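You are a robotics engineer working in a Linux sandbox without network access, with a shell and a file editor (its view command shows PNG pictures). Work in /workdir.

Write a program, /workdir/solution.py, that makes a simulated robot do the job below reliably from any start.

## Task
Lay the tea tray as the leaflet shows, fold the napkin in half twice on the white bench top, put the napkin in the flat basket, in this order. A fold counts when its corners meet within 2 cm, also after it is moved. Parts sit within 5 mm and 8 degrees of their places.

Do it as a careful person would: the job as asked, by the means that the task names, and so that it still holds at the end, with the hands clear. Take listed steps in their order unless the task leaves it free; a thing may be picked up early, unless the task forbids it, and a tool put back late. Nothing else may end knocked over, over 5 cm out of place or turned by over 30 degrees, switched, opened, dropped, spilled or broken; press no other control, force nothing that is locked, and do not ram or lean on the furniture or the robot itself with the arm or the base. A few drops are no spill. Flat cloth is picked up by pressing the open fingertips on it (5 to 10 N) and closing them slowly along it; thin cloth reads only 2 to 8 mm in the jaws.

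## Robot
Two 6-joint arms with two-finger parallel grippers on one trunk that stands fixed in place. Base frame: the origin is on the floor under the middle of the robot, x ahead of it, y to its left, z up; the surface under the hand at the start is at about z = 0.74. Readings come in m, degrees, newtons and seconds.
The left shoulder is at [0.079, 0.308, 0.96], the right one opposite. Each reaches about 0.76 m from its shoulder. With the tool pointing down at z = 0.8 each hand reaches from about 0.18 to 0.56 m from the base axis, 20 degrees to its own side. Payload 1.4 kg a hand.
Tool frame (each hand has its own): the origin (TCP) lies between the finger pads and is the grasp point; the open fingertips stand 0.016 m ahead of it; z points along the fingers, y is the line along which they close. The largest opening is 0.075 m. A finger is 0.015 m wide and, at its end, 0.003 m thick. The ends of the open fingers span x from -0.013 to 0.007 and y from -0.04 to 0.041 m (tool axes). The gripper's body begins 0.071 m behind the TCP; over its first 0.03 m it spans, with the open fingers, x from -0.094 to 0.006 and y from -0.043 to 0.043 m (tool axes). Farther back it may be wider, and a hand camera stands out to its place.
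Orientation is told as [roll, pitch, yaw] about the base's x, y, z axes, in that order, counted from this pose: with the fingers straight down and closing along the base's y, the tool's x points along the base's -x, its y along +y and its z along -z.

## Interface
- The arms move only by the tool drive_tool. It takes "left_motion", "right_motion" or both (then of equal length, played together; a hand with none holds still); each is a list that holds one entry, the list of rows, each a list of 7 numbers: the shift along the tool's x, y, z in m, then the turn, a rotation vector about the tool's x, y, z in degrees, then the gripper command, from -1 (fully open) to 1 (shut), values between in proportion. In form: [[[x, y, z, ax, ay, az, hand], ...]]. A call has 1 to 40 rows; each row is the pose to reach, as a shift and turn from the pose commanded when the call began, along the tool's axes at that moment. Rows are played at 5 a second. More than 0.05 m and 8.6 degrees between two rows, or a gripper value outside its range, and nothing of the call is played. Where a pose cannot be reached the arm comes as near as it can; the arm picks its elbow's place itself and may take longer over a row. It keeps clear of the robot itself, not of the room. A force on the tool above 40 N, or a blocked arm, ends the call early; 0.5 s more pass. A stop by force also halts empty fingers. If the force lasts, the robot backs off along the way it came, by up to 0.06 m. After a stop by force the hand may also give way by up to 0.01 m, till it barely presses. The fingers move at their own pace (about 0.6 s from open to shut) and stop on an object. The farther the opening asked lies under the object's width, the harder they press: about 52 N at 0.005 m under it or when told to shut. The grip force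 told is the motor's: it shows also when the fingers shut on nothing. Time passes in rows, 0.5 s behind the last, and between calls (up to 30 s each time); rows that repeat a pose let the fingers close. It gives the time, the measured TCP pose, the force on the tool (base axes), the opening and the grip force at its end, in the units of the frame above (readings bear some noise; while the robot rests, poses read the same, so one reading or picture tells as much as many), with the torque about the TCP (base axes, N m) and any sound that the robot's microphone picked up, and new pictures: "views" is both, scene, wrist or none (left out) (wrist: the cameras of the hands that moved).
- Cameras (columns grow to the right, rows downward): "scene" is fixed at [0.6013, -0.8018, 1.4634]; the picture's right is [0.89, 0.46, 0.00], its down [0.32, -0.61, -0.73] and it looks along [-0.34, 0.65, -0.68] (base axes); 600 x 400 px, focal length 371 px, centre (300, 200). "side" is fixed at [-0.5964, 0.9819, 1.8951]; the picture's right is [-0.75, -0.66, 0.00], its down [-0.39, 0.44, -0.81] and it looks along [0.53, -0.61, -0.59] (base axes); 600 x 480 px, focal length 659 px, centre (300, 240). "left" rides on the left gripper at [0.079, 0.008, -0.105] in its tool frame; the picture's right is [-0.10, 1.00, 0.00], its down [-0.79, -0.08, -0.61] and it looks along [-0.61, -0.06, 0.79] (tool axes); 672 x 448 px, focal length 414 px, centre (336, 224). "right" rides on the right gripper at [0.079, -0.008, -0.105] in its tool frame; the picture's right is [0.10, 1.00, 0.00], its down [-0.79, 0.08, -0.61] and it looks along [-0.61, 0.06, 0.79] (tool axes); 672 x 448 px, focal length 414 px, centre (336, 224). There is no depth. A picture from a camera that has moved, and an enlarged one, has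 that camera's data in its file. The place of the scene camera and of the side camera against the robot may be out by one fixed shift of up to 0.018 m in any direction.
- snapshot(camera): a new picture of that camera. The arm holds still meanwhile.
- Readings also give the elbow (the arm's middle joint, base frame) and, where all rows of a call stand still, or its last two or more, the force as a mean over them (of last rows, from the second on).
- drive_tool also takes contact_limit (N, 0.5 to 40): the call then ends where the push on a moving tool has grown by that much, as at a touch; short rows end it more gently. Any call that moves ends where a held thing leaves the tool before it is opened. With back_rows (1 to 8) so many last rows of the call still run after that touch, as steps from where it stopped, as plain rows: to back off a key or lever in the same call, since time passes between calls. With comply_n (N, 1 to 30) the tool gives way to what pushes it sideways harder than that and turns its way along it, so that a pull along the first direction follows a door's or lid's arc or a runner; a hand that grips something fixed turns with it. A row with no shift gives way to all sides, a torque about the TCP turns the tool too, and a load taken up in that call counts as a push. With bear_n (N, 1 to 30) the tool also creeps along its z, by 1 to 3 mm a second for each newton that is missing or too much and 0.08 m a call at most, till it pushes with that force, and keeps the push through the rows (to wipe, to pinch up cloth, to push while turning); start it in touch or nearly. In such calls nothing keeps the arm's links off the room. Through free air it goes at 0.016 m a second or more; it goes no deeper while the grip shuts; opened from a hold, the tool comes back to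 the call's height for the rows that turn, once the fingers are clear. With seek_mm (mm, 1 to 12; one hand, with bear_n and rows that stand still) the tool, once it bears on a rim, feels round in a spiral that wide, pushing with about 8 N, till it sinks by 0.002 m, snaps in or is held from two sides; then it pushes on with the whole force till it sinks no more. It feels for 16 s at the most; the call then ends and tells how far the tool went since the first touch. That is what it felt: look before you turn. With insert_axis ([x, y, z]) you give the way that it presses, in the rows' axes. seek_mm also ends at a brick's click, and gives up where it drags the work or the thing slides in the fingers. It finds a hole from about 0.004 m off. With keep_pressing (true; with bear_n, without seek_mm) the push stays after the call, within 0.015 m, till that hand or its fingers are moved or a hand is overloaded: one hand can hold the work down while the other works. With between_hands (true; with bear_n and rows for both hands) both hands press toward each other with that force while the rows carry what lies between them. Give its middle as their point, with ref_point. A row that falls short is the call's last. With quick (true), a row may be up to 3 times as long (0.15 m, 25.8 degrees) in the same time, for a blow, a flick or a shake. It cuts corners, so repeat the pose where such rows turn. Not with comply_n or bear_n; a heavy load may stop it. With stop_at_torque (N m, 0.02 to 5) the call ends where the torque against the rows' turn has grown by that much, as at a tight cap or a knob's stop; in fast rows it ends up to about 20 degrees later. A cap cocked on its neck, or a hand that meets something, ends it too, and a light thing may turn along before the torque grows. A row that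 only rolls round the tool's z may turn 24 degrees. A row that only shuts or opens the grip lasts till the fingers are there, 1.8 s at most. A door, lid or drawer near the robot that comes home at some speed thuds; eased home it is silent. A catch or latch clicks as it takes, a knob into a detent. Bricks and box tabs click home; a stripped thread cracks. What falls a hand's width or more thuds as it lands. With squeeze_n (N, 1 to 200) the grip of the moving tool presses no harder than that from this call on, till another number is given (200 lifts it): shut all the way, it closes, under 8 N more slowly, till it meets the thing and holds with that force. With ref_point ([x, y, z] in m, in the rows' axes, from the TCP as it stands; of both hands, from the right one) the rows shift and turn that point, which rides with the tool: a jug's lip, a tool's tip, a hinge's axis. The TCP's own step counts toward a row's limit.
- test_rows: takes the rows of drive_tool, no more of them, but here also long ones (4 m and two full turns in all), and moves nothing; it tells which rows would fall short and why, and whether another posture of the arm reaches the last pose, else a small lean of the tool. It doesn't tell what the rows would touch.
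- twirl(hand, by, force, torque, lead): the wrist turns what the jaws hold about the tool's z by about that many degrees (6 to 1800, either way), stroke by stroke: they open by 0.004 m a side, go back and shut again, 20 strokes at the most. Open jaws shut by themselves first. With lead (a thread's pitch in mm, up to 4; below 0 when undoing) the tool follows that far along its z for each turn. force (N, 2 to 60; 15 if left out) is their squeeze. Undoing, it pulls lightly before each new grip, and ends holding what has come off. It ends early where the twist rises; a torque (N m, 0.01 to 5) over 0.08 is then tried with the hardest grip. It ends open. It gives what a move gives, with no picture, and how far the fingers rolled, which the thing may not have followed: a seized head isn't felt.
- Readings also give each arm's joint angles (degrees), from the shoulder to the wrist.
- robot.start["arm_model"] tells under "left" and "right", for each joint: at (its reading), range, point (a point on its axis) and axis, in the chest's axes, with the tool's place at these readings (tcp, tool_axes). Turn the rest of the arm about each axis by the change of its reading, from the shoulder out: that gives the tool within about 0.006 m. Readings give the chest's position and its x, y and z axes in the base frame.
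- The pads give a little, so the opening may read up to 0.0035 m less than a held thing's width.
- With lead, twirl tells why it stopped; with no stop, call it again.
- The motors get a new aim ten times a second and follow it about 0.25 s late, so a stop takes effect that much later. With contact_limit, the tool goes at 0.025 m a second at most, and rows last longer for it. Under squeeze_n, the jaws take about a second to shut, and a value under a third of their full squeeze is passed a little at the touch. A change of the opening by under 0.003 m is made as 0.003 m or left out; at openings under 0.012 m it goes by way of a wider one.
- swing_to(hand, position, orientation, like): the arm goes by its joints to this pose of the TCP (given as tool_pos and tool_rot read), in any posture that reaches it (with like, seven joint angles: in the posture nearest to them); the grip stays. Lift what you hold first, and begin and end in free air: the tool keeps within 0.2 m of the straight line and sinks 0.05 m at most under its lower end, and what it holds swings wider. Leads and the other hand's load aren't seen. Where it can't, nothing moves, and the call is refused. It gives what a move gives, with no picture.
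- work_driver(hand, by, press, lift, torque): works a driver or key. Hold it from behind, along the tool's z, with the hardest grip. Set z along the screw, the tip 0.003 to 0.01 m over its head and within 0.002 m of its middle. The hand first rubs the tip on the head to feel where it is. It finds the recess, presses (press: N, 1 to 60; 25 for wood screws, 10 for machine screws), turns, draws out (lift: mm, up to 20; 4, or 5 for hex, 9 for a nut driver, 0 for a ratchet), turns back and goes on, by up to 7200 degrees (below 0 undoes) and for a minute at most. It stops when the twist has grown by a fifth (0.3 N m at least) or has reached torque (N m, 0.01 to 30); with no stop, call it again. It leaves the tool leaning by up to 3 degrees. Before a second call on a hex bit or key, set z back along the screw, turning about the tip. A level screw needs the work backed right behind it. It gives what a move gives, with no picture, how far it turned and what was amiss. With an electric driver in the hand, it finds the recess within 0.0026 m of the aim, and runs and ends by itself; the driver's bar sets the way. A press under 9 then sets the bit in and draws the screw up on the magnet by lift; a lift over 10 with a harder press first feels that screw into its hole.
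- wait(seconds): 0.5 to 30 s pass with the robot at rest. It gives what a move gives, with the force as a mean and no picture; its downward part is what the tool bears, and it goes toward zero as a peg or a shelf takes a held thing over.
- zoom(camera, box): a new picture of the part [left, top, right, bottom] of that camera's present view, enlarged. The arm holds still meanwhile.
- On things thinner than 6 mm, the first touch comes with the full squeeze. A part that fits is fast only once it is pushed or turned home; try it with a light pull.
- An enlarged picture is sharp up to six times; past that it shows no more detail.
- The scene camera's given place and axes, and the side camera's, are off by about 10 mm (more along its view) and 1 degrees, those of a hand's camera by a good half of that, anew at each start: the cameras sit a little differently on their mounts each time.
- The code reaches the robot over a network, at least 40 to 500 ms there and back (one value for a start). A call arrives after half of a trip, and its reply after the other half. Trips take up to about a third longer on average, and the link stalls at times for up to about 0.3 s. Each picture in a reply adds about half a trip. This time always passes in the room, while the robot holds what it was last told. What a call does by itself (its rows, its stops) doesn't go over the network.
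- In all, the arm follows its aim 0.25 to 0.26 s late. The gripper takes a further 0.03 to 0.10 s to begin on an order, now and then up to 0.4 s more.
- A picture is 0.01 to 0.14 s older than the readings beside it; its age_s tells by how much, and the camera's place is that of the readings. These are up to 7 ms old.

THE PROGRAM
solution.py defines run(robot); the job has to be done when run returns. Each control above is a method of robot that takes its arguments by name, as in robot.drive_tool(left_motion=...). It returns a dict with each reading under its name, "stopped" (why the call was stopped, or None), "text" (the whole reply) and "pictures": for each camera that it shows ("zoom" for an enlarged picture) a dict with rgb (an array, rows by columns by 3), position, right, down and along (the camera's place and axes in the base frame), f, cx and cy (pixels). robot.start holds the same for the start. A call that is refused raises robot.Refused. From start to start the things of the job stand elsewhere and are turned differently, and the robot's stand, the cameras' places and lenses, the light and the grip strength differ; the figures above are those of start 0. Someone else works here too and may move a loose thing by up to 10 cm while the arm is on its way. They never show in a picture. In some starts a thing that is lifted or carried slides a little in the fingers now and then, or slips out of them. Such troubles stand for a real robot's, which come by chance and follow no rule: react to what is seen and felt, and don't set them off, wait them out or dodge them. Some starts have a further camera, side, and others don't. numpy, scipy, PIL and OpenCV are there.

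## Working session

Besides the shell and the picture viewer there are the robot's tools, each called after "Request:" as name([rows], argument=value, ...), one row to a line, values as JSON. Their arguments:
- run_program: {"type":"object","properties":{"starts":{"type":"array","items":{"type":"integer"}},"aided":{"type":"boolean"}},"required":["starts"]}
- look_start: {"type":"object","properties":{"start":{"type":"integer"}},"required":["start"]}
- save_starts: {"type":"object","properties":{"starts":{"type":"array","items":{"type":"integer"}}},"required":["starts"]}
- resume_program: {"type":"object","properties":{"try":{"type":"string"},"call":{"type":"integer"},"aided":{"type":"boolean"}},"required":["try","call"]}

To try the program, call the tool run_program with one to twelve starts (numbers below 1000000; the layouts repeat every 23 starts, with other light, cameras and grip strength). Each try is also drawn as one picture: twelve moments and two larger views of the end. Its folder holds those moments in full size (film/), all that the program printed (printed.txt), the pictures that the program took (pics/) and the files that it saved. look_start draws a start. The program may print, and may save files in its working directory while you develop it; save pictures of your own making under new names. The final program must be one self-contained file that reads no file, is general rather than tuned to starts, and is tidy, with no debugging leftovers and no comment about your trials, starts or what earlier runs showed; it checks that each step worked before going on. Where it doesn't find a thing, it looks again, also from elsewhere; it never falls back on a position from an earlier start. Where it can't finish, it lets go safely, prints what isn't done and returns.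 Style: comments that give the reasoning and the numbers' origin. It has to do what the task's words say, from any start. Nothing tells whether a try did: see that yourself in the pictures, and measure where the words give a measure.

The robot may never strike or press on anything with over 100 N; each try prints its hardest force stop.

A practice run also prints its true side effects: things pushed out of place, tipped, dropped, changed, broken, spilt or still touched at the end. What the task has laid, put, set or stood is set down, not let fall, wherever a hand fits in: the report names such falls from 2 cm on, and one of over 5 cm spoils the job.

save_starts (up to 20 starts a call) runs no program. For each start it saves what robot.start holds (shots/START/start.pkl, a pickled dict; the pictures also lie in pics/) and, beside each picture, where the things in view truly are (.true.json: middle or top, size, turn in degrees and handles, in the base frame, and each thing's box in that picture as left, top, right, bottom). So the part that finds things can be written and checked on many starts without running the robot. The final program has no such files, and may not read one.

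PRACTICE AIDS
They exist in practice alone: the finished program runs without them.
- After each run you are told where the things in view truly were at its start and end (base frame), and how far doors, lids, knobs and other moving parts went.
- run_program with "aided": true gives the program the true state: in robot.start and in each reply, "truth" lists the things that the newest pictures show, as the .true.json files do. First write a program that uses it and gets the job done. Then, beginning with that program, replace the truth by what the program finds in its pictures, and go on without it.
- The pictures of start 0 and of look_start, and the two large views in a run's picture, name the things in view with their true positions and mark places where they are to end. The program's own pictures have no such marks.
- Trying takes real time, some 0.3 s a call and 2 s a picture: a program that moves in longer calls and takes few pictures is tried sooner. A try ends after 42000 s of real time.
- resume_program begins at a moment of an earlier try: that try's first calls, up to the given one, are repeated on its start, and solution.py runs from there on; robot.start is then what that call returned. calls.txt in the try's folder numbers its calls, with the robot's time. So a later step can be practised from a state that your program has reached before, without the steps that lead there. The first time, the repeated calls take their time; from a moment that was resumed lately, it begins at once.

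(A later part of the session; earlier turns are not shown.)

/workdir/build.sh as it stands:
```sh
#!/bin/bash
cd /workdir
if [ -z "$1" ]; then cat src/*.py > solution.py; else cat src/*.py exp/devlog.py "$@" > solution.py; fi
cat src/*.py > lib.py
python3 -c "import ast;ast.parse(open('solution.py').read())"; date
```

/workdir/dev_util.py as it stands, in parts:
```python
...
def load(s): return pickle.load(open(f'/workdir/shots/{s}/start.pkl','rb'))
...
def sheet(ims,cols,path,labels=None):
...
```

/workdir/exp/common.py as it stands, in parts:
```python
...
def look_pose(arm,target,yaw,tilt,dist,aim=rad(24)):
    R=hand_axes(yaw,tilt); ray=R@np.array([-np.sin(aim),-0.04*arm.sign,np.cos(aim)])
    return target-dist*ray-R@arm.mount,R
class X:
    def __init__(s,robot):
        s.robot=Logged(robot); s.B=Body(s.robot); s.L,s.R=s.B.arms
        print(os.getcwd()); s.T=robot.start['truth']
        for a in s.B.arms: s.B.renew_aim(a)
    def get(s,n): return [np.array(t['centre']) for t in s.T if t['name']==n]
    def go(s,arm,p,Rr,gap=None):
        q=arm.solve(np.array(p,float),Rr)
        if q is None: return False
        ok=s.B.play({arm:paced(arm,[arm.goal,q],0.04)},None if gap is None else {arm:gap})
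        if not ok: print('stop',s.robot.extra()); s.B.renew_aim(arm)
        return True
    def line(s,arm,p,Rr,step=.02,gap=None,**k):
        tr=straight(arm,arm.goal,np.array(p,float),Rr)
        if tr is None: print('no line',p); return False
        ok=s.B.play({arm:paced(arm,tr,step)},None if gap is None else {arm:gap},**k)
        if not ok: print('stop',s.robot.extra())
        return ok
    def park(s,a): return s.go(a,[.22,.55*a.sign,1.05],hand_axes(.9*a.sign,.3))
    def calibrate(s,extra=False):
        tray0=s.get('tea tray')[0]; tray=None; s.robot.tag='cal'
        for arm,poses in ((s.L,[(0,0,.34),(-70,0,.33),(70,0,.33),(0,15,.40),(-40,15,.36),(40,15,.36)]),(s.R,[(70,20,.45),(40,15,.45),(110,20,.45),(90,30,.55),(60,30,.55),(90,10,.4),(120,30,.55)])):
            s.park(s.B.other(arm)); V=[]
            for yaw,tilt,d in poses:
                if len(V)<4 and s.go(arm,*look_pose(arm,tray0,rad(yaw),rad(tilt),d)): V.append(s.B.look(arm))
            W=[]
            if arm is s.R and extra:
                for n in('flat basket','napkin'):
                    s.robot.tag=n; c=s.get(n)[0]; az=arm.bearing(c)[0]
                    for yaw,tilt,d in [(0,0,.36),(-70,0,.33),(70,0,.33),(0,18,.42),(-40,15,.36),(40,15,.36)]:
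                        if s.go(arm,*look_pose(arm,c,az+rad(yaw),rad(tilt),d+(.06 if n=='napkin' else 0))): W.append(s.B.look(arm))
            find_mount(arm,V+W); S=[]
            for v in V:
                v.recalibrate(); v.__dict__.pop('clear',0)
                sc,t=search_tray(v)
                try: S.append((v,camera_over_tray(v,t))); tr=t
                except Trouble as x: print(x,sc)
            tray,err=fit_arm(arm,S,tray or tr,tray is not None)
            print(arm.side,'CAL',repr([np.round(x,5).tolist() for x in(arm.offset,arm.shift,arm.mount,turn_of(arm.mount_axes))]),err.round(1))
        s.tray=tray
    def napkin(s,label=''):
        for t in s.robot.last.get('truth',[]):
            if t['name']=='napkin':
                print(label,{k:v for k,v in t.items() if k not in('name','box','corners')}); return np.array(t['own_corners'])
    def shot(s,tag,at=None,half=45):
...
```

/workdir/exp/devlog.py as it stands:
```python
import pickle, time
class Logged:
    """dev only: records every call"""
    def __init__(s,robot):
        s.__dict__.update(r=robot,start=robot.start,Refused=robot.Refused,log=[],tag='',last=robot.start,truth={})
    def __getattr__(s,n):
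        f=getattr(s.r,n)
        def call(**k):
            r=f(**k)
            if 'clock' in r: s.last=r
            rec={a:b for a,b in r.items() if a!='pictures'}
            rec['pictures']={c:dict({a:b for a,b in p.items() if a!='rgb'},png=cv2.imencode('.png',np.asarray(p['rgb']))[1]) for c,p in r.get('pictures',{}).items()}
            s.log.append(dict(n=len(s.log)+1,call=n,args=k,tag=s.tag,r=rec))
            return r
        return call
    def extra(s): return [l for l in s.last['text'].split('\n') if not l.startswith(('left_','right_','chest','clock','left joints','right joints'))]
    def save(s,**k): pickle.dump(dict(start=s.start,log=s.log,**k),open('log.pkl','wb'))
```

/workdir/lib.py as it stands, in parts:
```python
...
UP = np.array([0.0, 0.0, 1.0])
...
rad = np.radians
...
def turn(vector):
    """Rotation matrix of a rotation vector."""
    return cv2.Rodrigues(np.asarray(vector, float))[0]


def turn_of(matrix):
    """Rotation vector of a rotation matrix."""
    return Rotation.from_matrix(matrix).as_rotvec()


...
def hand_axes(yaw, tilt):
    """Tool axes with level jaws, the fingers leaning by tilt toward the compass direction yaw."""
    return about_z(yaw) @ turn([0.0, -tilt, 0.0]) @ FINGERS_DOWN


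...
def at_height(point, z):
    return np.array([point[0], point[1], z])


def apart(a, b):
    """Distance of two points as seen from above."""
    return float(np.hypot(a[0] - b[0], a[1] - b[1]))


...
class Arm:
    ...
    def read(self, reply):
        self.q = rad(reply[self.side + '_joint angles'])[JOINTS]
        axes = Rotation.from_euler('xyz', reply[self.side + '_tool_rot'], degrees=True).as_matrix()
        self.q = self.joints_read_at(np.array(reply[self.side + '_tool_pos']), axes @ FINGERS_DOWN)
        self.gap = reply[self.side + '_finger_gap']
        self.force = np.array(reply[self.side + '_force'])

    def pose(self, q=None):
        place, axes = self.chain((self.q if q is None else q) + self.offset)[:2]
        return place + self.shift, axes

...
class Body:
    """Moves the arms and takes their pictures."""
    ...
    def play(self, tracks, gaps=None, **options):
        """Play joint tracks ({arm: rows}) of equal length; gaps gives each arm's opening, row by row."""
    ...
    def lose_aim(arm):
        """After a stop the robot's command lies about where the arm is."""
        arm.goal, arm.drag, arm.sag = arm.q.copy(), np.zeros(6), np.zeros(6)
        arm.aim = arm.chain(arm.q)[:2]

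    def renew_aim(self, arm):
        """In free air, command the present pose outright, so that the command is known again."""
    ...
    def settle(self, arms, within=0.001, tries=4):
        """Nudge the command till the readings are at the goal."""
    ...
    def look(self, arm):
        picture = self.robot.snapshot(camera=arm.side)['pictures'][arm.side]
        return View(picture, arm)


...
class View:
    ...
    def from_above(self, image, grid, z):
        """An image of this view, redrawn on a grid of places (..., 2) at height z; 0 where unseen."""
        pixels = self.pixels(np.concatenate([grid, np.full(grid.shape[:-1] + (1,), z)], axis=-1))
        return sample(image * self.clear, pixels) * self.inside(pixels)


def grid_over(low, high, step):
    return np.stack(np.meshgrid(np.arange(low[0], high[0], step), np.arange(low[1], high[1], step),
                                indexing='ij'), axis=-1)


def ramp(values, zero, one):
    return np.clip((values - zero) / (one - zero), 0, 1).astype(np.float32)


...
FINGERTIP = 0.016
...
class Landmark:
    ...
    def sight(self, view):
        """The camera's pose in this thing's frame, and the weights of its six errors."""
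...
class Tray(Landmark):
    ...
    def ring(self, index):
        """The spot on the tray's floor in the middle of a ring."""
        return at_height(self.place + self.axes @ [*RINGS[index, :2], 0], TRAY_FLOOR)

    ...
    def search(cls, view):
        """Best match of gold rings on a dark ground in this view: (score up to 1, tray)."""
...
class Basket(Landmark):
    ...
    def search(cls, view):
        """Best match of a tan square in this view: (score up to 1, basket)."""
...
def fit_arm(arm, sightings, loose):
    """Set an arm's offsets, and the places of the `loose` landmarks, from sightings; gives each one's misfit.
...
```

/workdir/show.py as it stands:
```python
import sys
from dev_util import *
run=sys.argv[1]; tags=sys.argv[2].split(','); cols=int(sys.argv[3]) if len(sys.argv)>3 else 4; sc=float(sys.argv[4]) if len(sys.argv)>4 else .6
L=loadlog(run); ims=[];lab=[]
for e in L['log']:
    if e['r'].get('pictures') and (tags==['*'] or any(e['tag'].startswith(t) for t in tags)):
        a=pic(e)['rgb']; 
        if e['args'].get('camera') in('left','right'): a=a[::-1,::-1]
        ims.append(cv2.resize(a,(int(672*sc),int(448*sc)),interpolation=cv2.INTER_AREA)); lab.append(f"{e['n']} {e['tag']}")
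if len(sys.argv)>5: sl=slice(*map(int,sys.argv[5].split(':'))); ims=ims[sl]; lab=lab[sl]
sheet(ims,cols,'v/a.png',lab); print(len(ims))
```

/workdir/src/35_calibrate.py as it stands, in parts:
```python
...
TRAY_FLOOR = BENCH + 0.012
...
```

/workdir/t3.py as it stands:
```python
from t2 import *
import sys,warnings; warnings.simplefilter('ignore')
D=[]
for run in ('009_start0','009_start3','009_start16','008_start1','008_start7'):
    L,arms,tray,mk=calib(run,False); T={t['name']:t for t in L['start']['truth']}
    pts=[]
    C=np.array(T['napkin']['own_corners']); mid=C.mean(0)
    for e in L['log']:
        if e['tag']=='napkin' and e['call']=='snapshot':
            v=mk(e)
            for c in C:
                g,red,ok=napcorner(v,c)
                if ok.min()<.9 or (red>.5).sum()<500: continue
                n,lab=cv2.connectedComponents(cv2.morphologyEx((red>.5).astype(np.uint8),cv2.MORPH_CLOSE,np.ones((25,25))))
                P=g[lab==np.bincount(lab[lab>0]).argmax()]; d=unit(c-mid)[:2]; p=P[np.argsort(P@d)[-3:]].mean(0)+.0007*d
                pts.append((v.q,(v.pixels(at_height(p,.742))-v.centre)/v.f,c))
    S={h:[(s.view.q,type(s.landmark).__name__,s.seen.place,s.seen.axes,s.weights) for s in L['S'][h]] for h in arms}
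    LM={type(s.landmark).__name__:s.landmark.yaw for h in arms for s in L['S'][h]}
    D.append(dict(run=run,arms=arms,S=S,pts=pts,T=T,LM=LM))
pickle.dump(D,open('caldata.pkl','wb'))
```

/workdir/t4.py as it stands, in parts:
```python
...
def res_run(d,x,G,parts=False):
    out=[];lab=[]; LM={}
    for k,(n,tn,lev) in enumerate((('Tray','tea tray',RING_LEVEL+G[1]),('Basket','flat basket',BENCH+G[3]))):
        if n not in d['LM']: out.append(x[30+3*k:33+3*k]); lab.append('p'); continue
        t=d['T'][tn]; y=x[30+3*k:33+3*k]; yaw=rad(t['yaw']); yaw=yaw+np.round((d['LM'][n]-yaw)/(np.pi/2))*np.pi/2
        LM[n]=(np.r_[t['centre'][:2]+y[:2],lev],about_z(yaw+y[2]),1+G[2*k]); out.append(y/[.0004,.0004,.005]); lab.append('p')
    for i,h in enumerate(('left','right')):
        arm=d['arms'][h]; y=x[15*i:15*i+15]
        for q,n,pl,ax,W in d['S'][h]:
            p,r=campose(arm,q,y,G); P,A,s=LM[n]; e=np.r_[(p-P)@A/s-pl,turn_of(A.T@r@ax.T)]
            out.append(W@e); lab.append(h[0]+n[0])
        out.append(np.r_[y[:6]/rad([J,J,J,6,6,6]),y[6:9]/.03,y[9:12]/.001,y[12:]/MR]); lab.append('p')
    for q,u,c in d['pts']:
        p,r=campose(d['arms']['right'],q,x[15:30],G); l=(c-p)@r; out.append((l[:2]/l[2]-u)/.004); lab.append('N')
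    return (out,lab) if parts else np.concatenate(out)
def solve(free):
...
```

View /workdir/v/a.png

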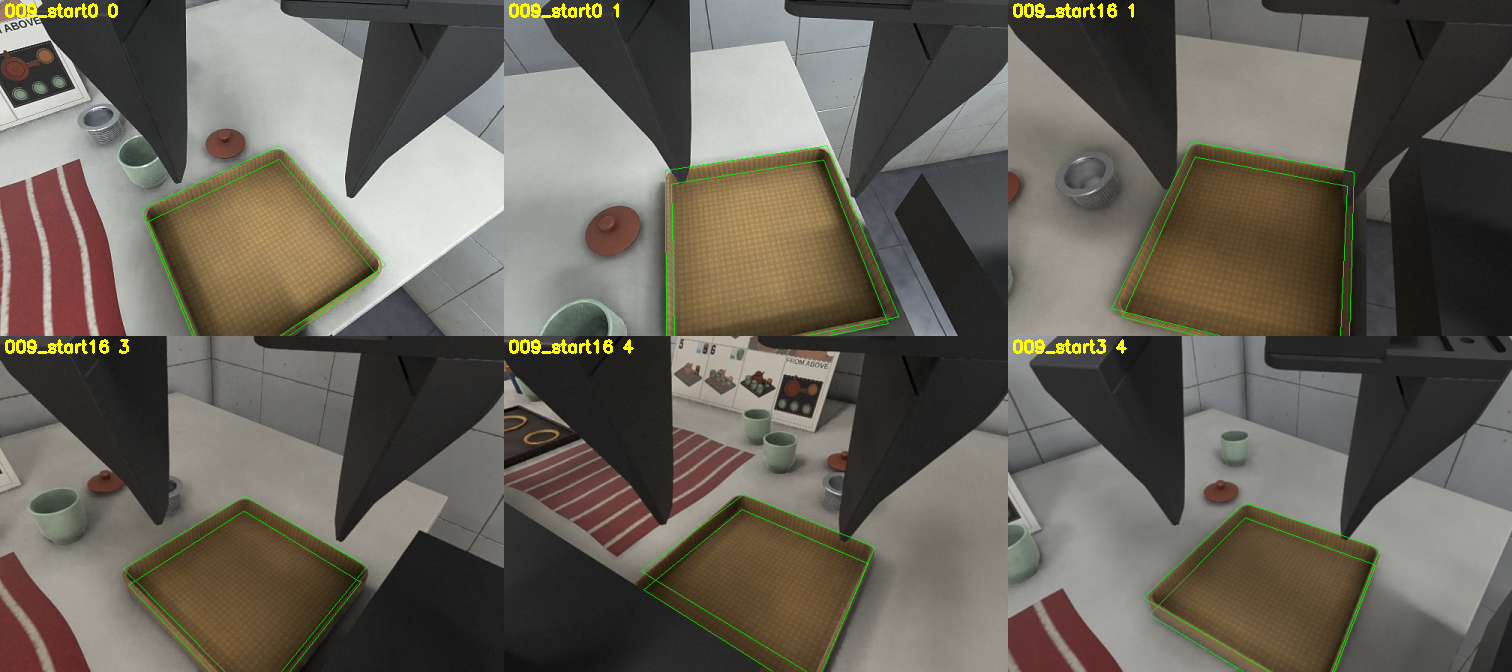

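```bash
cd /workdir
cat > t6.py <<'EOF'
import t4
from t4 import *
X,G=solve([0,1,2,3]); o={}
for d,x in zip(D,X):
    o[d['run'].split('start')[1]]={h:[np.round(v,5).tolist() for v in (y[:6],y[6:9],d['arms'][h].mount+y[9:12],turn_of(turn(y[12:])@d['arms'][h].mount_axes))] for h,y in (('left',x[:15]),('right',x[15:30]))}
open('exp/cals.py','w').write('CALS='+repr(o)+'\n')
EOF
sed -i 's/RING_LEVEL+G\[1\]/.749+G[1]/' t4.py; python3 t6.py
python3 - <<'EOF'
s=open('/workdir/exp/common.py').read()
a=s.index("    def calibrate"); b=s.index("    def napkin")
s=s[:a]+'''    def calibrate(s):
        for a in s.B.arms:
            o,sh,m,r=map(np.array,CALS[s.n][a.side]); a.offset,a.shift,a.mount,a.mount_axes=o,sh,m,turn(r)
'''+s[b:]
s=s.replace("print(os.getcwd()); s.T","s.n=os.getcwd().split('start')[-1]; s.T")
s=s.replace("print(label,{k:v for k,v in t.items() if k not in('name','box','corners')}); return","label and print(label,t['own_corners'],t['top_z'],t['lies_open']); return")
s+='''
def redness(v):
    r,g,b=np.moveaxis(v.colour,-1,0); return ramp((r-g)/(r+.05),.08,.2)
def cloth_from_above(v,grid):
    m=(v.from_above(redness(v),grid,.742)>.5).astype(np.uint8)
    return cv2.morphologyEx(m,cv2.MORPH_CLOSE,np.ones((15,15)))
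'''
open('/workdir/exp/common.py','w').write(s)
EOF
cat > exp/e.py <<'EOF'
def run(robot):
    x=X(robot); B,L,R=x.B,x.L,x.R; robot=x.robot
    try:
        x.calibrate(); C=x.napkin(); mid=C.mean(0)
        if x.n=='16':
            x.park(R); c=max(x.get('small cup'),key=lambda c:c[1]); t=[t for t in x.T if t['name']=='tea tray'][0]; tray=Tray(*t['centre'][:2],rad(t['yaw']))
            Rr=hand_axes(0,0); x.go(L,at_height(c,.9),Rr); x.line(L,at_height(c,.83),Rr); B.settle([L]); x.line(L,at_height(c,.785),Rr); B.play({L:[L.goal]*3},{L:0},squeeze_n=15); print('cup gap',L.gap,L.pose()[0])
            x.line(L,at_height(c,.86),Rr); p=tray.ring(2); x.line(L,at_height(p,.86),Rr); x.line(L,at_height(p,.815),Rr); B.settle([L]); robot.tag='cup'; B.look(L)
            for z in np.arange(.806,.785,-.002):
                x.line(L,at_height(p,z),Rr); print('%.3f %.4f'%(z,L.pose()[0][2]),L.force[2],[t['foot_top_z'][0] for t in robot.last['truth'] if t['name']=='small cup' and apart(t['centre'],p)<.03],end='; ')
            B.play({L:[L.goal]*3},{L:.075}); x.line(L,at_height(p,.92),Rr); B.look(L); print(p)
        V={'0':[(15,30,0,0),(25,40,0,0),(10,25,0,0),(35,50,0,0),(15,30,3,0),(25,40,3,0)],
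           '3':[(15,30,3,1),(25,40,3,1),(15,30,0,1),(35,50,2,1),(10,25,4,1),(20,30,3,-1)],
           '16':[(55,50,0,0),(80,75,0,0),(45,40,0,0),(65,60,0,1),(35,30,0,0)]}[x.n]
        x.park(L); arm=R
        for k,(d,gap,roll,stay) in enumerate(V):
            d/=1e3; gap/=1e3; px=mid[0]+[0,.03,-.03][k%3]; C=x.napkin(); e=np.array([px,np.sort(C[:,1])[:2].mean(),.742])
            x.go(arm,*look_pose(arm,e,0,0,.27),.075); robot.tag='look'; v=B.look(arm)
            g=grid_over([px-.02,e[1]-.05],[px+.0205,e[1]+.08],.001); m=cloth_from_above(v,g)[20]; e[1]=g[20,len(m)-np.argmin(m[:100][::-1])-len(m)+100,1]
            Rr=turn([rad(roll),0,0])@hand_axes(0,0); p=at_height(e+[0,d-gap/2,0],.7415)-FINGERTIP*Rr[:,2]
            x.go(arm,p+.04*UP,Rr,gap); x.line(arm,p+.005*UP,Rr,.015); B.settle([arm],.0015,2)
            robot.tag=f'V{int(d*1e3)},{int(gap*1e3)},{roll},{stay}'
            B.play({arm:[arm.goal]*6},bear_n=7); a=arm.pose()[0]-p; f=robot.last.get('right_mean force')
            gs=np.r_[np.arange(gap-.004,0,-.004),0,0,0]
            tr=[arm.solve(p+.005*UP+[0,stay*(gap-g_)/2,0],Rr,arm.goal) for g_ in gs]
            ok=B.play({arm:tr},{arm:gs},bear_n=7); g1=arm.gap; b=arm.pose()[0]-p; B.look(arm); B.lose_aim(arm)
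            p2=arm.pose()[0]; x.line(arm,p2+[0,.01,.05],Rr,.015); B.look(arm); B.renew_aim(arm); C2=x.napkin()
            print(robot.tag,'press',(a*1e3).round(1),f,'shut',(b*1e3).round(1),ok,g1,'lifted',arm.gap,'moved',((C2-C)[:,:2]*1e3).round().astype(int).tolist())
            x.line(arm,at_height(e+[0,.002,0],.764),Rr,.015); B.play({arm:[arm.goal]*3},{arm:.03}); x.line(arm,at_height(e,.83),Rr,.02)
    finally: robot.save()
EOF
./build.sh exp/cals.py exp/common.py exp/e.py
```

```text
free [0, 1, 2, 3] cost 340 n 562 G [-0.0032  0.0074 -0.0073  0.0024] sd [0.0012 0.0009 0.0031 0.0011]
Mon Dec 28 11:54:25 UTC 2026
```

Request:
run_program(starts=[0,3,16], aided=true)

```text
start 0: the program ran to its end; ended at 140 s after 85 calls; force stops 0; side effects: none; picture: runs/010_start0/film.png
truly, at the start (base frame, m): tea tray middle [0.309, 0.223, 0.748], turned -93.0 degrees; clay teapot middle [0.52, 0.067, 0.773], turned 4.0 degrees; tea tin middle [0.429, 0.404, 0.774], turned 87.0 degrees; small cup middle [0.576, 0.263, 0.768], turned -158.0 degrees; small cup middle [0.442, -0.382, 0.768], turned 43.0 degrees; small cup middle [0.611, -0.466, 0.768], turned 127.0 degrees; tea strainer middle [0.559, -0.351, 0.758], turned 93.0 degrees; teapot lid middle [0.441, -0.494, 0.753], turned -67.0 degrees; napkin middle [0.384, -0.151, 0.74], its own corners [[0.229, 0.008, 0.742], [0.226, -0.295, 0.741], [0.53, -0.303, 0.741], [0.532, -0.001, 0.741]], 100% lying open; white bench top top [0.528, -0.15, 0.74], turned -90.0 degrees; napkin basket top [0.283, -0.45, 0.744], turned -91.0 degrees; flat basket middle [0.283, -0.45, 0.754], turned -91.0 degrees; leaflet middle [0.743, -0.137, 0.873], turned -89.0 degrees
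truly, at the end (base frame, m): tea tray middle [0.309, 0.223, 0.748], turned -93.0 degrees; clay teapot middle [0.52, 0.067, 0.773], turned 4.0 degrees; tea tin middle [0.429, 0.404, 0.774], turned 87.0 degrees; small cup middle [0.576, 0.263, 0.768], turned -158.0 degrees; small cup middle [0.442, -0.382, 0.768], turned 43.0 degrees; small cup middle [0.611, -0.466, 0.768], turned 127.0 degrees; tea strainer middle [0.559, -0.351, 0.758], turned 93.0 degrees; teapot lid middle [0.441, -0.494, 0.753], turned -67.0 degrees; napkin middle [0.365, -0.218, 0.743], its own corners [[0.207, -0.069, 0.742], [0.279, -0.352, 0.754], [0.471, -0.371, 0.741], [0.51, -0.075, 0.741]], 88% lying open; white bench top top [0.528, -0.15, 0.74], turned -90.0 degrees; napkin basket top [0.283, -0.45, 0.744], turned -91.0 degrees; flat basket middle [0.283, -0.45, 0.754], turned -91.0 degrees; leaflet middle [0.743, -0.137, 0.873], turned -89.0 degrees
stop ['stopped in row 4 (right hand): the held thing left the tool; the commanded pose is now the measured one']
V15,30,0,0 press [0.6 0.8 0.7] [-0.6, -0.48, 6.42] shut [0.4 2.1 0.7] True 0.0069 lifted 0.0 moved [[0, -8], [1, -7], [0, -6], [-2, -5]]
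V25,40,0,0 press [-1.5 -0.4  1. ] [-1.0, -0.58, 6.19] shut [-2.9  2.2  2.1] False 0.0138 lifted 0.0 moved [[0, -12], [2, -12], [-8, -14], [1, -15]]
V10,25,0,0 press [-1.6  0.9  0.6] [-1.11, -0.48, 6.88] shut [-1.5  2.7  0.5] True 0.0 lifted 0.0 moved [[-3, -10], [1, -9], [5, -3], [-4, -2]]
V35,50,0,0 press [-0.5 -0.1  7. ] [-3.13, 0.11, 9.27] shut [5.3 4.2 6.9] True 0.0028 lifted 0.0018 moved [[-15, -34], [23, -28], [-52, -33], [-13, -39]]
V15,30,3,0 press [0.  0.4 0.7] [-0.78, -0.5, 6.02] shut [-1.6  6.2  2.3] False 0.0099 lifted 0.0 moved [[0, 1], [-3, 0], [-2, -1], [0, -1]]
V25,40,3,0 press [-0.5 -0.7  1.9] [-3.4, 0.67, 6.42] shut [3.1 1.  0.7] True 0.0018 lifted 0.0018 moved [[-4, -14], [44, -1], [-17, -6], [-4, -11]]

start 3: the program ran to its end; ended at 115 s after 87 calls; force stops 0; side effects: none; picture: runs/010_start3/film.png
truly, at the start (base frame, m): tea tray middle [0.308, 0.285, 0.748], turned -87.0 degrees; clay teapot middle [0.518, 0.174, 0.773], turned -8.0 degrees; tea tin middle [0.483, 0.429, 0.774], turned -46.0 degrees; small cup middle [0.51, 0.334, 0.768], turned 88.0 degrees; small cup middle [0.603, -0.551, 0.768], turned 37.0 degrees; small cup middle [0.594, -0.178, 0.768], turned -115.0 degrees; tea strainer middle [0.605, -0.001, 0.758], turned 159.0 degrees; teapot lid middle [0.538, -0.457, 0.753], turned -6.0 degrees; napkin middle [0.384, -0.051, 0.74], its own corners [[0.229, 0.108, 0.742], [0.226, -0.195, 0.741], [0.53, -0.203, 0.741], [0.532, 0.099, 0.741]], 100% lying open; white bench top top [0.528, -0.05, 0.74], turned -90.0 degrees; napkin basket top [0.35, -0.37, 0.744], turned 13.0 degrees; flat basket middle [0.35, -0.37, 0.754], turned 13.0 degrees
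truly, at the end (base frame, m): tea tray middle [0.308, 0.285, 0.748], turned -87.0 degrees; clay teapot middle [0.518, 0.174, 0.773], turned -8.0 degrees; tea tin middle [0.483, 0.429, 0.774], turned -46.0 degrees; small cup middle [0.51, 0.334, 0.768], turned 88.0 degrees; small cup middle [0.603, -0.551, 0.768], turned 37.0 degrees; small cup middle [0.594, -0.178, 0.768], turned -115.0 degrees; tea strainer middle [0.605, -0.001, 0.758], turned 159.0 degrees; teapot lid middle [0.538, -0.457, 0.753], turned -6.0 degrees; napkin middle [0.369, -0.109, 0.741], its own corners [[0.219, 0.051, 0.742], [0.214, -0.249, 0.742], [0.498, -0.265, 0.741], [0.523, 0.035, 0.741]], 100% lying open; white bench top top [0.528, -0.05, 0.74], turned -90.0 degrees; napkin basket top [0.345, -0.376, 0.744], turned 11.0 degrees; flat basket middle [0.345, -0.376, 0.754], turned 11.0 degrees
V15,30,3,1 press [3.1 1.9 0.9] [-2.79, -0.81, 5.39] shut [ 3.6 15.5  0.9] True 0.0019 lifted 0.0019 moved [[-6, -10], [10, -10], [-25, -13], [-6, -13]]
V25,40,3,1 press [5.6 1.9 1.7] [-1.67, -0.81, 2.78] shut [ 5.9 16.7  1. ] True 0.0011 lifted 0.0011 moved [[0, -1], [3, -3], [-26, -2], [-1, -7]]
V15,30,0,1 press [-0.6 -1.1  1.1] [-0.27, 0.38, 6.42] shut [-0.5  9.2  1.2] True 0.0 lifted 0.0 moved [[0, -6], [-1, -4], [5, -2], [-2, -1]]
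V35,50,2,1 press [-0.6  0.2  0.7] [-2.41, -0.2, 5.21] shut [ 0.2 23.3  0.9] True 0.0019 lifted 0.0019 moved [[1, -6], [32, -7], [-15, 0], [3, -8]]
V10,25,4,1 press [-0.4  0.2 28.7] [1.72, 1.07, 19.21] shut [-0.7  1.  27.7] True 0.0 lifted 0.0 moved [[0, 0], [0, 0], [-2, 1], [0, 0]]
V20,30,3,-1 press [-1.3 -0.2  0.7] [-0.33, -1.37, 6.54] shut [ 0.2 -4.2  0.6] True 0.003 lifted 0.0015 moved [[-3, -12], [-17, -11], [1, -9], [-3, -8]]

start 16: the program ran to its end; ended at 152 s after 98 calls; force stops 0; side effects: none; picture: runs/010_start16/film.png
truly, at the start (base frame, m): tea tray middle [0.301, 0.243, 0.748], turned -93.0 degrees; clay teapot middle [0.504, 0.232, 0.773], turned -14.0 degrees; tea tin middle [0.486, 0.484, 0.774], turned 78.0 degrees; small cup middle [0.471, 0.403, 0.768], turned 0.0 degrees; small cup middle [0.513, -0.262, 0.768], turned -95.0 degrees; small cup middle [0.579, -0.177, 0.768], turned 157.0 degrees; tea strainer middle [0.474, -0.385, 0.758], turned -111.0 degrees; teapot lid middle [0.582, -0.354, 0.753], turned 156.0 degrees; napkin middle [0.384, -0.051, 0.74], its own corners [[0.229, 0.108, 0.742], [0.226, -0.195, 0.741], [0.53, -0.203, 0.741], [0.532, 0.099, 0.741]], 100% lying open; white bench top top [0.528, -0.05, 0.74], turned -90.0 degrees; napkin basket top [0.287, -0.361, 0.744], turned -91.0 degrees; flat basket middle [0.287, -0.361, 0.754], turned -91.0 degrees; leaflet middle [0.767, -0.05, 0.873], turned -90.0 degrees
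truly, at the end (base frame, m): tea tray middle [0.301, 0.243, 0.748], turned -93.0 degrees; clay teapot middle [0.504, 0.232, 0.773], turned -14.0 degrees; tea tin middle [0.486, 0.484, 0.774], turned 78.0 degrees; small cup middle [0.248, 0.32, 0.776], turned 0.0 degrees; small cup middle [0.513, -0.262, 0.768], turned -95.0 degrees; small cup middle [0.579, -0.177, 0.768], turned 157.0 degrees; tea strainer middle [0.474, -0.385, 0.758], turned -111.0 degrees; teapot lid middle [0.582, -0.354, 0.753], turned 156.0 degrees; napkin middle [0.36, -0.191, 0.748], its own corners [[0.22, -0.045, 0.741], [0.264, -0.263, 0.741], [0.496, -0.275, 0.741], [0.499, -0.104, 0.741]], 57% lying open; white bench top top [0.528, -0.05, 0.74], turned -90.0 degrees; napkin basket top [0.287, -0.362, 0.744], turned -91.0 degrees; flat basket middle [0.287, -0.362, 0.754], turned -91.0 degrees; leaflet middle [0.767, -0.05, 0.873], turned -90.0 degrees
cup gap 0.0523 [0.46941019 0.40162499 0.78332148]
0.806 0.8054 0.4 [0.764]; 0.804 0.8036 1.0 [0.762]; 0.802 0.8008 1.0 [0.76]; 0.800 0.7999 2.1 [0.758]; 0.798 0.7977 0.9 [0.756]; 0.796 0.7961 0.4 [0.755]; 0.794 0.7935 1.8 [0.752]; 0.792 0.7914 2.2 [0.75]; 0.790 0.7899 0.9 [0.749]; 0.788 0.7890 6.7 [0.748]; 0.786 0.7889 6.4 [0.748]; [0.24700468 0.3209327  0.752     ]
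V55,50,0,0 press [-0.3 -0.   1.4] [-4.19, -2.06, 6.2] shut [1.4 2.1 1.3] True 0.002 lifted 0.002 moved [[-4, -32], [59, -25], [-49, -23], [-3, -31]]
V80,75,0,0 press [-1.1 -0.7  1.5] [-1.36, -0.76, 6.28] shut [-0.1 -0.4  1. ] True 0.002 lifted 0.002 moved [[5, -28], [32, -4], [-26, 13], [3, -58]]
V45,40,0,0 press [-0.5 -0.6  2.1] [-0.68, -0.82, 6.96] shut [-1.6 -4.   3.2] False 0.014 lifted 0.002 moved [[-20, -26], [-23, 37], [0, -8], [-9, -6]]
V65,60,0,1 press [-0.3  0.9  1.3] [0.65, -0.72, 4.54] shut [ 2.4 26.9  1.1] True 0.002 lifted 0.002 moved [[-14, 15], [-2, -6], [20, 66], [24, -15]]
V35,30,0,0 press [-0.   0.6  1.8] [-1.78, -0.64, 6.82] shut [ 1.5 -0.2  2.2] True 0.0023 lifted 0.002 moved [[-19, 4], [0, 0], [-17, -21], [8, -3]]
```

```bash
cd /workdir
sed -i 's/^RING_LEVEL = .*/RING_LEVEL = BENCH + 0.015/; s/^TRAY_FLOOR = .*/TRAY_FLOOR = BENCH + 0.008/' src/35_calibrate.py; python3 show.py 010_start3 look,V 6 .42; cp v/a.png v/b.png; python3 show.py 010_start16 look,V,cup 6 .42
```

```text
18
17
```

View /workdir/v/b.png

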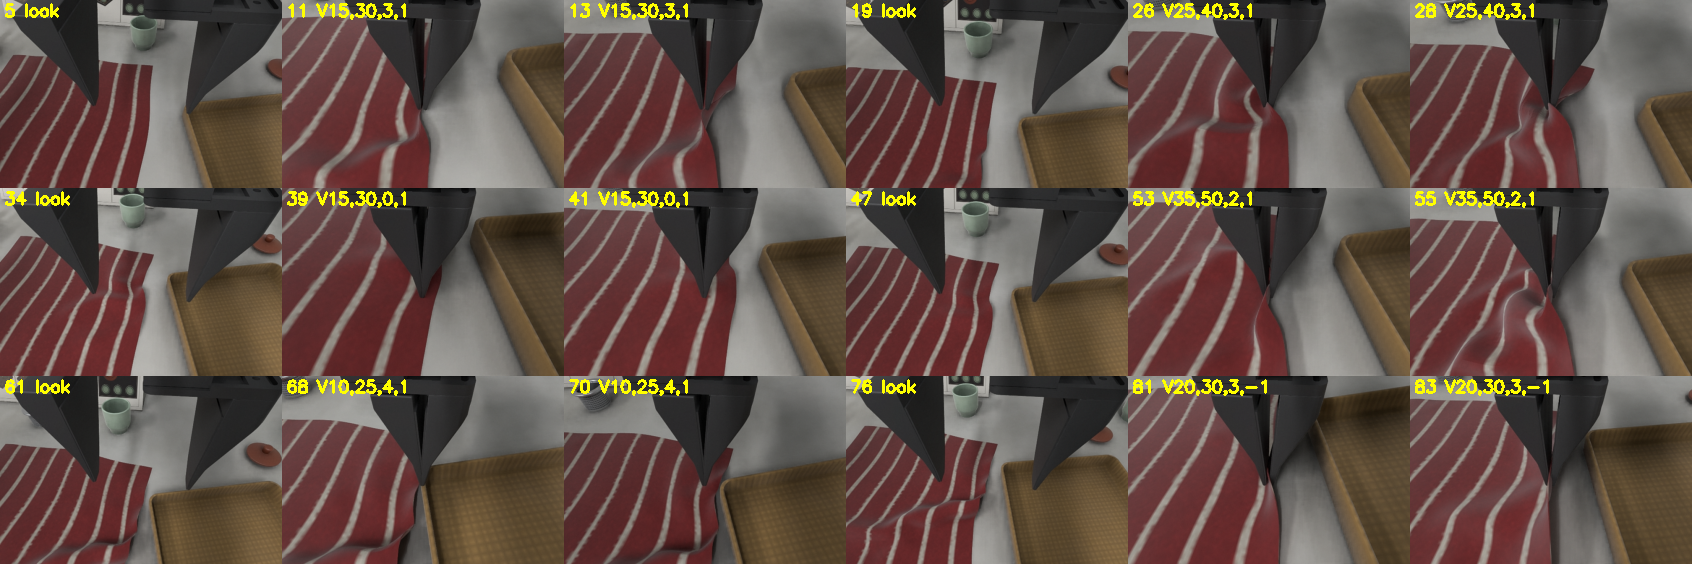

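View /workdir/v/a.png

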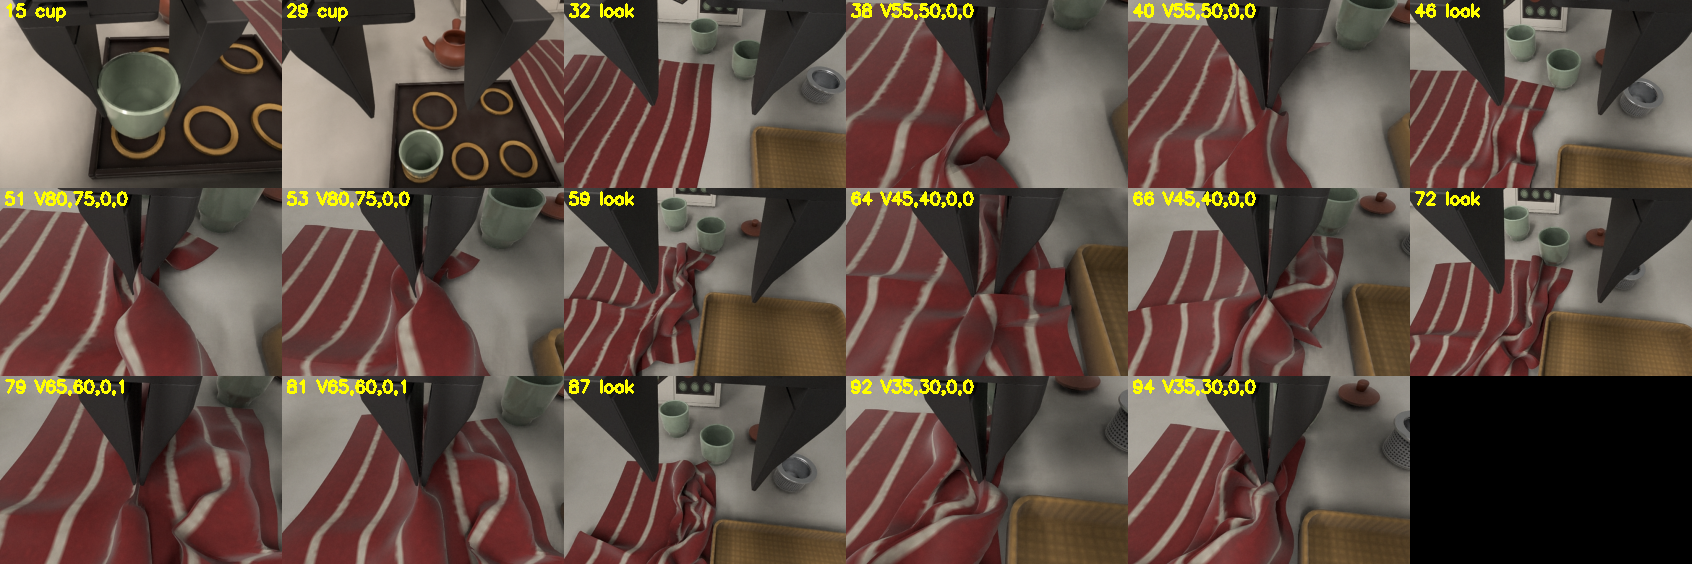

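```bash
cd /workdir
cat > exp/f.py <<'EOF'
import re
def run(robot):
    B=Body(robot); L,R=B.arms
    for a in B.arms: B.renew_aim(a)
    def rows(a,poses):
        p0,r0=a.aim
        return [[[*map(float,r0.T@(p-p0)),*map(float,np.degrees(turn_of(r0.T@r))),-1.] for p,r in poses]]
    def first(t):
        m=re.search(r'row (\d+)',t); return int(m.group(1))-1 if m and 'every row is in reach' not in t else None
    out=[]; xs=np.arange(.335,.14,-.005); shown=0
    for y in (0,.15,.3,.45):
        for z in (.757,.80,.87,.94):
            for yaw,tilt in ((0,0),(0,20),(0,-20),(-45,0),(-45,25),(-90,0),(-90,30),(-135,0),(45,0),(90,0)):
                Rr=hand_axes(rad(yaw),rad(tilt)); ok=[L.solve(np.array([x,y,z]),Rr) is not None for x in xs]
                n=(ok+[False]).index(False)
                if n==0: continue
                t=robot.test_rows(left_motion=rows(L,[(np.array([x,y,z]),Rr) for x in xs[:n]]))['text']; out.append(('one',y,z,yaw,tilt,n,t))
    ds=np.arange(.15,.0,-.004)
    for x in (.3,.42):
        for yaw,tilt in ((90,0),(90,20),(90,30),(90,40),(45,0),(45,25),(0,0),(135,0),(135,20)):
            t=robot.test_rows(**{a.side+'_motion':rows(a,[(np.array([x,a.sign*d,.76]),hand_axes(-a.sign*rad(yaw),rad(tilt))) for d in ds]) for a in B.arms})['text']; out.append(('two',x,yaw,tilt,t))
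    import pickle; pickle.dump(out,open('probe.pkl','wb'))
EOF
./build.sh exp/f.py; python3 show.py 008_start1 hand 3 .8
```

```text
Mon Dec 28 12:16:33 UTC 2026
3
```

Request:
run_program(starts=[3], aided=true)

```text
start 3: the program ran to its end; ended at 38 s after 159 calls; force stops 0; side effects: none; picture: runs/011_start3/film.png
truly, at the start (base frame, m): tea tray middle [0.308, 0.285, 0.748], turned -87.0 degrees; clay teapot middle [0.518, 0.174, 0.773], turned -8.0 degrees; tea tin middle [0.483, 0.429, 0.774], turned -46.0 degrees; small cup middle [0.51, 0.334, 0.768], turned 88.0 degrees; small cup middle [0.603, -0.551, 0.768], turned 37.0 degrees; small cup middle [0.594, -0.178, 0.768], turned -115.0 degrees; tea strainer middle [0.605, -0.001, 0.758], turned 159.0 degrees; teapot lid middle [0.538, -0.457, 0.753], turned -6.0 degrees; napkin middle [0.384, -0.051, 0.74], its own corners [[0.229, 0.108, 0.742], [0.226, -0.195, 0.741], [0.53, -0.203, 0.741], [0.532, 0.099, 0.741]], 100% lying open; white bench top top [0.528, -0.05, 0.74], turned -90.0 degrees; napkin basket top [0.35, -0.37, 0.744], turned 13.0 degrees; flat basket middle [0.35, -0.37, 0.754], turned 13.0 degrees
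truly, at the end (base frame, m): tea tray middle [0.308, 0.285, 0.748], turned -87.0 degrees; clay teapot middle [0.518, 0.174, 0.773], turned -8.0 degrees; tea tin middle [0.483, 0.429, 0.774], turned -46.0 degrees; small cup middle [0.51, 0.334, 0.768], turned 88.0 degrees; small cup middle [0.603, -0.551, 0.768], turned 37.0 degrees; small cup middle [0.594, -0.178, 0.768], turned -115.0 degrees; tea strainer middle [0.605, -0.001, 0.758], turned 159.0 degrees; teapot lid middle [0.538, -0.457, 0.753], turned -6.0 degrees; napkin middle [0.384, -0.051, 0.74], its own corners [[0.229, 0.108, 0.742], [0.226, -0.195, 0.741], [0.53, -0.203, 0.741], [0.532, 0.099, 0.741]], 100% lying open; white bench top top [0.528, -0.05, 0.74], turned -90.0 degrees; napkin basket top [0.35, -0.37, 0.744], turned 13.0 degrees; flat basket middle [0.35, -0.37, 0.754], turned 13.0 degrees
```

View /workdir/v/a.png

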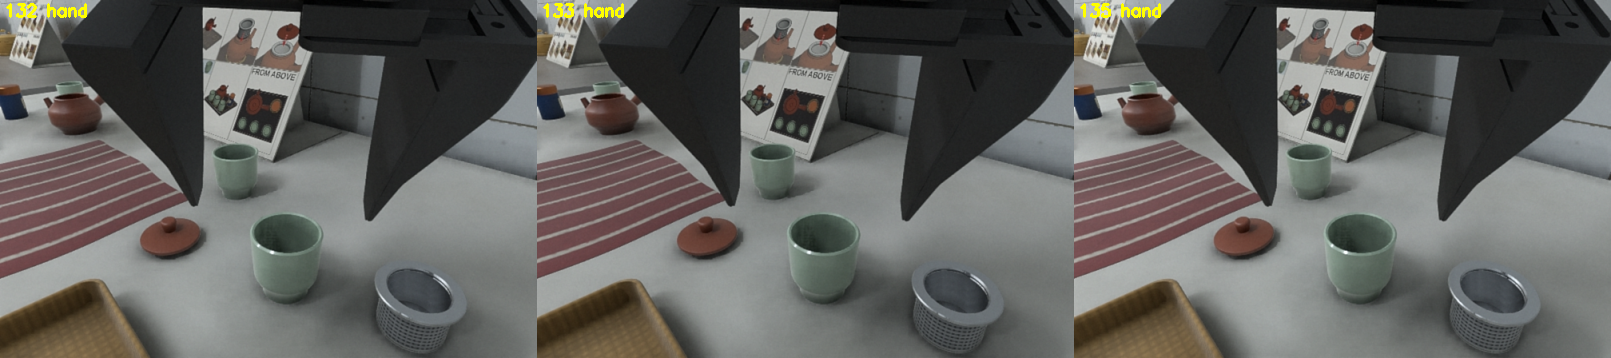

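```bash
cd /workdir && python3 - <<'EOF'
import pickle,re,numpy as np,collections
O=pickle.load(open('runs/011_start3/probe.pkl','rb'))
xs=np.arange(.335,.14,-.005); ds=np.arange(.15,.0,-.004)
print(O[0][-1][:400]); why=collections.Counter()
tab=collections.defaultdict(dict)
def first(t):
    m=re.search(r'rows? (\d+)',t); 
    for w in re.findall(r'\(row \d+: ([^;)]*)',t): why[w]+=1
    return int(m.group(1))-1 if m and 'every row is in reach' not in t else None
for o in O:
    if o[0]=='one':
        f=first(o[-1]); tab[o[1:3]][o[3:5]]=('<%3.0f'%(1e3*xs[o[5]-1]) if f is None else ' %3.0f'%(1e3*xs[f]))
    else: f=first(o[-1]); print(o[1:4],None if f is None else round(2*ds[f],3),o[-1][:150].replace('\n',' | ') if o[1]==.3 and o[2]==90 else '')
K=((0,0),(0,20),(0,-20),(-45,0),(-45,25),(-90,0),(-90,30),(-135,0),(45,0),(90,0)); print(K)
for k,v in tab.items(): print('%.2f %.2f'%k,' '.join(v.get(c,'   -') for c in K))
print(why)
EOF
ls runs/009_start0/film; python3 -c "
from dev_util import *
import glob
f=sorted(glob.glob('runs/009_start0/film/*')); print(Image.open(f[0]).size)
ims=[np.array(Image.open(f'shots/{s}/pics/000_{c}.png').convert('RGB')) if 0 else load(s)['pictures'][c]['rgb'] for s,c in ((0,'scene'),(6,'scene'),(4,'side'))]
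ims=[cv2.resize(a[y:y+260,x:x+330],None,fx=1.6,fy=1.6,interpolation=cv2.INTER_CUBIC) for a,(x,y) in zip(ims,((100,0),(100,0),(60,150)))]
sheet(ims,3,'v/a.png')"
```

```text
left hand would fall short: row 1, 2, 3, 4, 5, 14, 15, 16, 17, 18, 19, 20, 21, 22, 23, 24, 25, 26, 27, 28, 29, 30, 31, 32, 33, 34, 35, 36, 37, 38, 39 (row 1: the arm would meet the other arm; short by 0.004 m and 0.0 degrees; no clear posture reaches the last pose from here)
(0.3, 90, 0) 0.252 right hand would fall short: row 7 (row 7: the arm would meet the other arm; short by 0.004 m and 0.0 degrees; another posture of the arm reaches the 
(0.3, 90, 20) None every row is in reach
(0.3, 90, 30) 0.068 right hand would fall short: row 30 (row 30: the arm would meet the other arm; short by 0.004 m and 0.0 degrees; another posture of the arm reaches th
(0.3, 90, 40) None every row is in reach
(0.3, 45, 0) 0.22 
(0.3, 45, 25) None 
(0.3, 0, 0) 0.156 
(0.3, 135, 0) None 
(0.3, 135, 20) 0.14 
(0.42, 90, 0) None 
(0.42, 90, 20) None 
(0.42, 90, 30) 0.052 
(0.42, 90, 40) None 
(0.42, 45, 0) 0.204 
(0.42, 45, 25) None 
(0.42, 0, 0) 0.14 
(0.42, 135, 0) 0.212 
(0.42, 135, 20) None 
((0, 0), (0, 20), (0, -20), (-45, 0), (-45, 25), (-90, 0), (-90, 30), (-135, 0), (45, 0), (90, 0))
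0.00 0.76  335  335  265  335  295  335  225  335  205    -
0.00 0.80  335  335  330  335  335  335  220  335  245    -
0.00 0.87  335  335    -  335  190  335  200  335  330    -
0.00 0.94  335  335    -  335 <145  335 <145  335  335    -
0.15 0.76  165  295  150  210  260  225  225  270  205 <285
0.15 0.80  165  185  170  210  245  225  220  270  205 <285
0.15 0.87  165  160  170  195  205  200  200  195  195 <285
0.15 0.94 <145 <145    - <145  160 <145 <145 <145 <145 <285
0.30 0.76  200  295  150  210  260  220  220    -  205  220
0.30 0.80  210  235  175  210  245  220  220    -  205  220
0.30 0.87  220  260  175  195  190  200  200    -  195  200
0.30 0.94  165  230    -  155  170  175 <180    -  155  175
0.45 0.76  165  195  155  210  225 <285    -    -  160 <145
0.45 0.80  165  185  170  210  225 <285    -    - <145 <145
0.45 0.87  165  160  170  195  190 <285    -    - <145 <145
0.45 0.94 <145 <145    - <145 <150 <285    -    - <145 <145
Counter({"the arm would meet the robot's body": 83, 'the arm would meet the other arm': 36})
00_0s.png
01_11s.png
02_30s.png
03_40s.png
04_57s.png
05_70s.png
06_103s.png
07_116s.png
08_131s.png
09_147s.png
10_164s.png
11_176s.png
(640, 400)
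```

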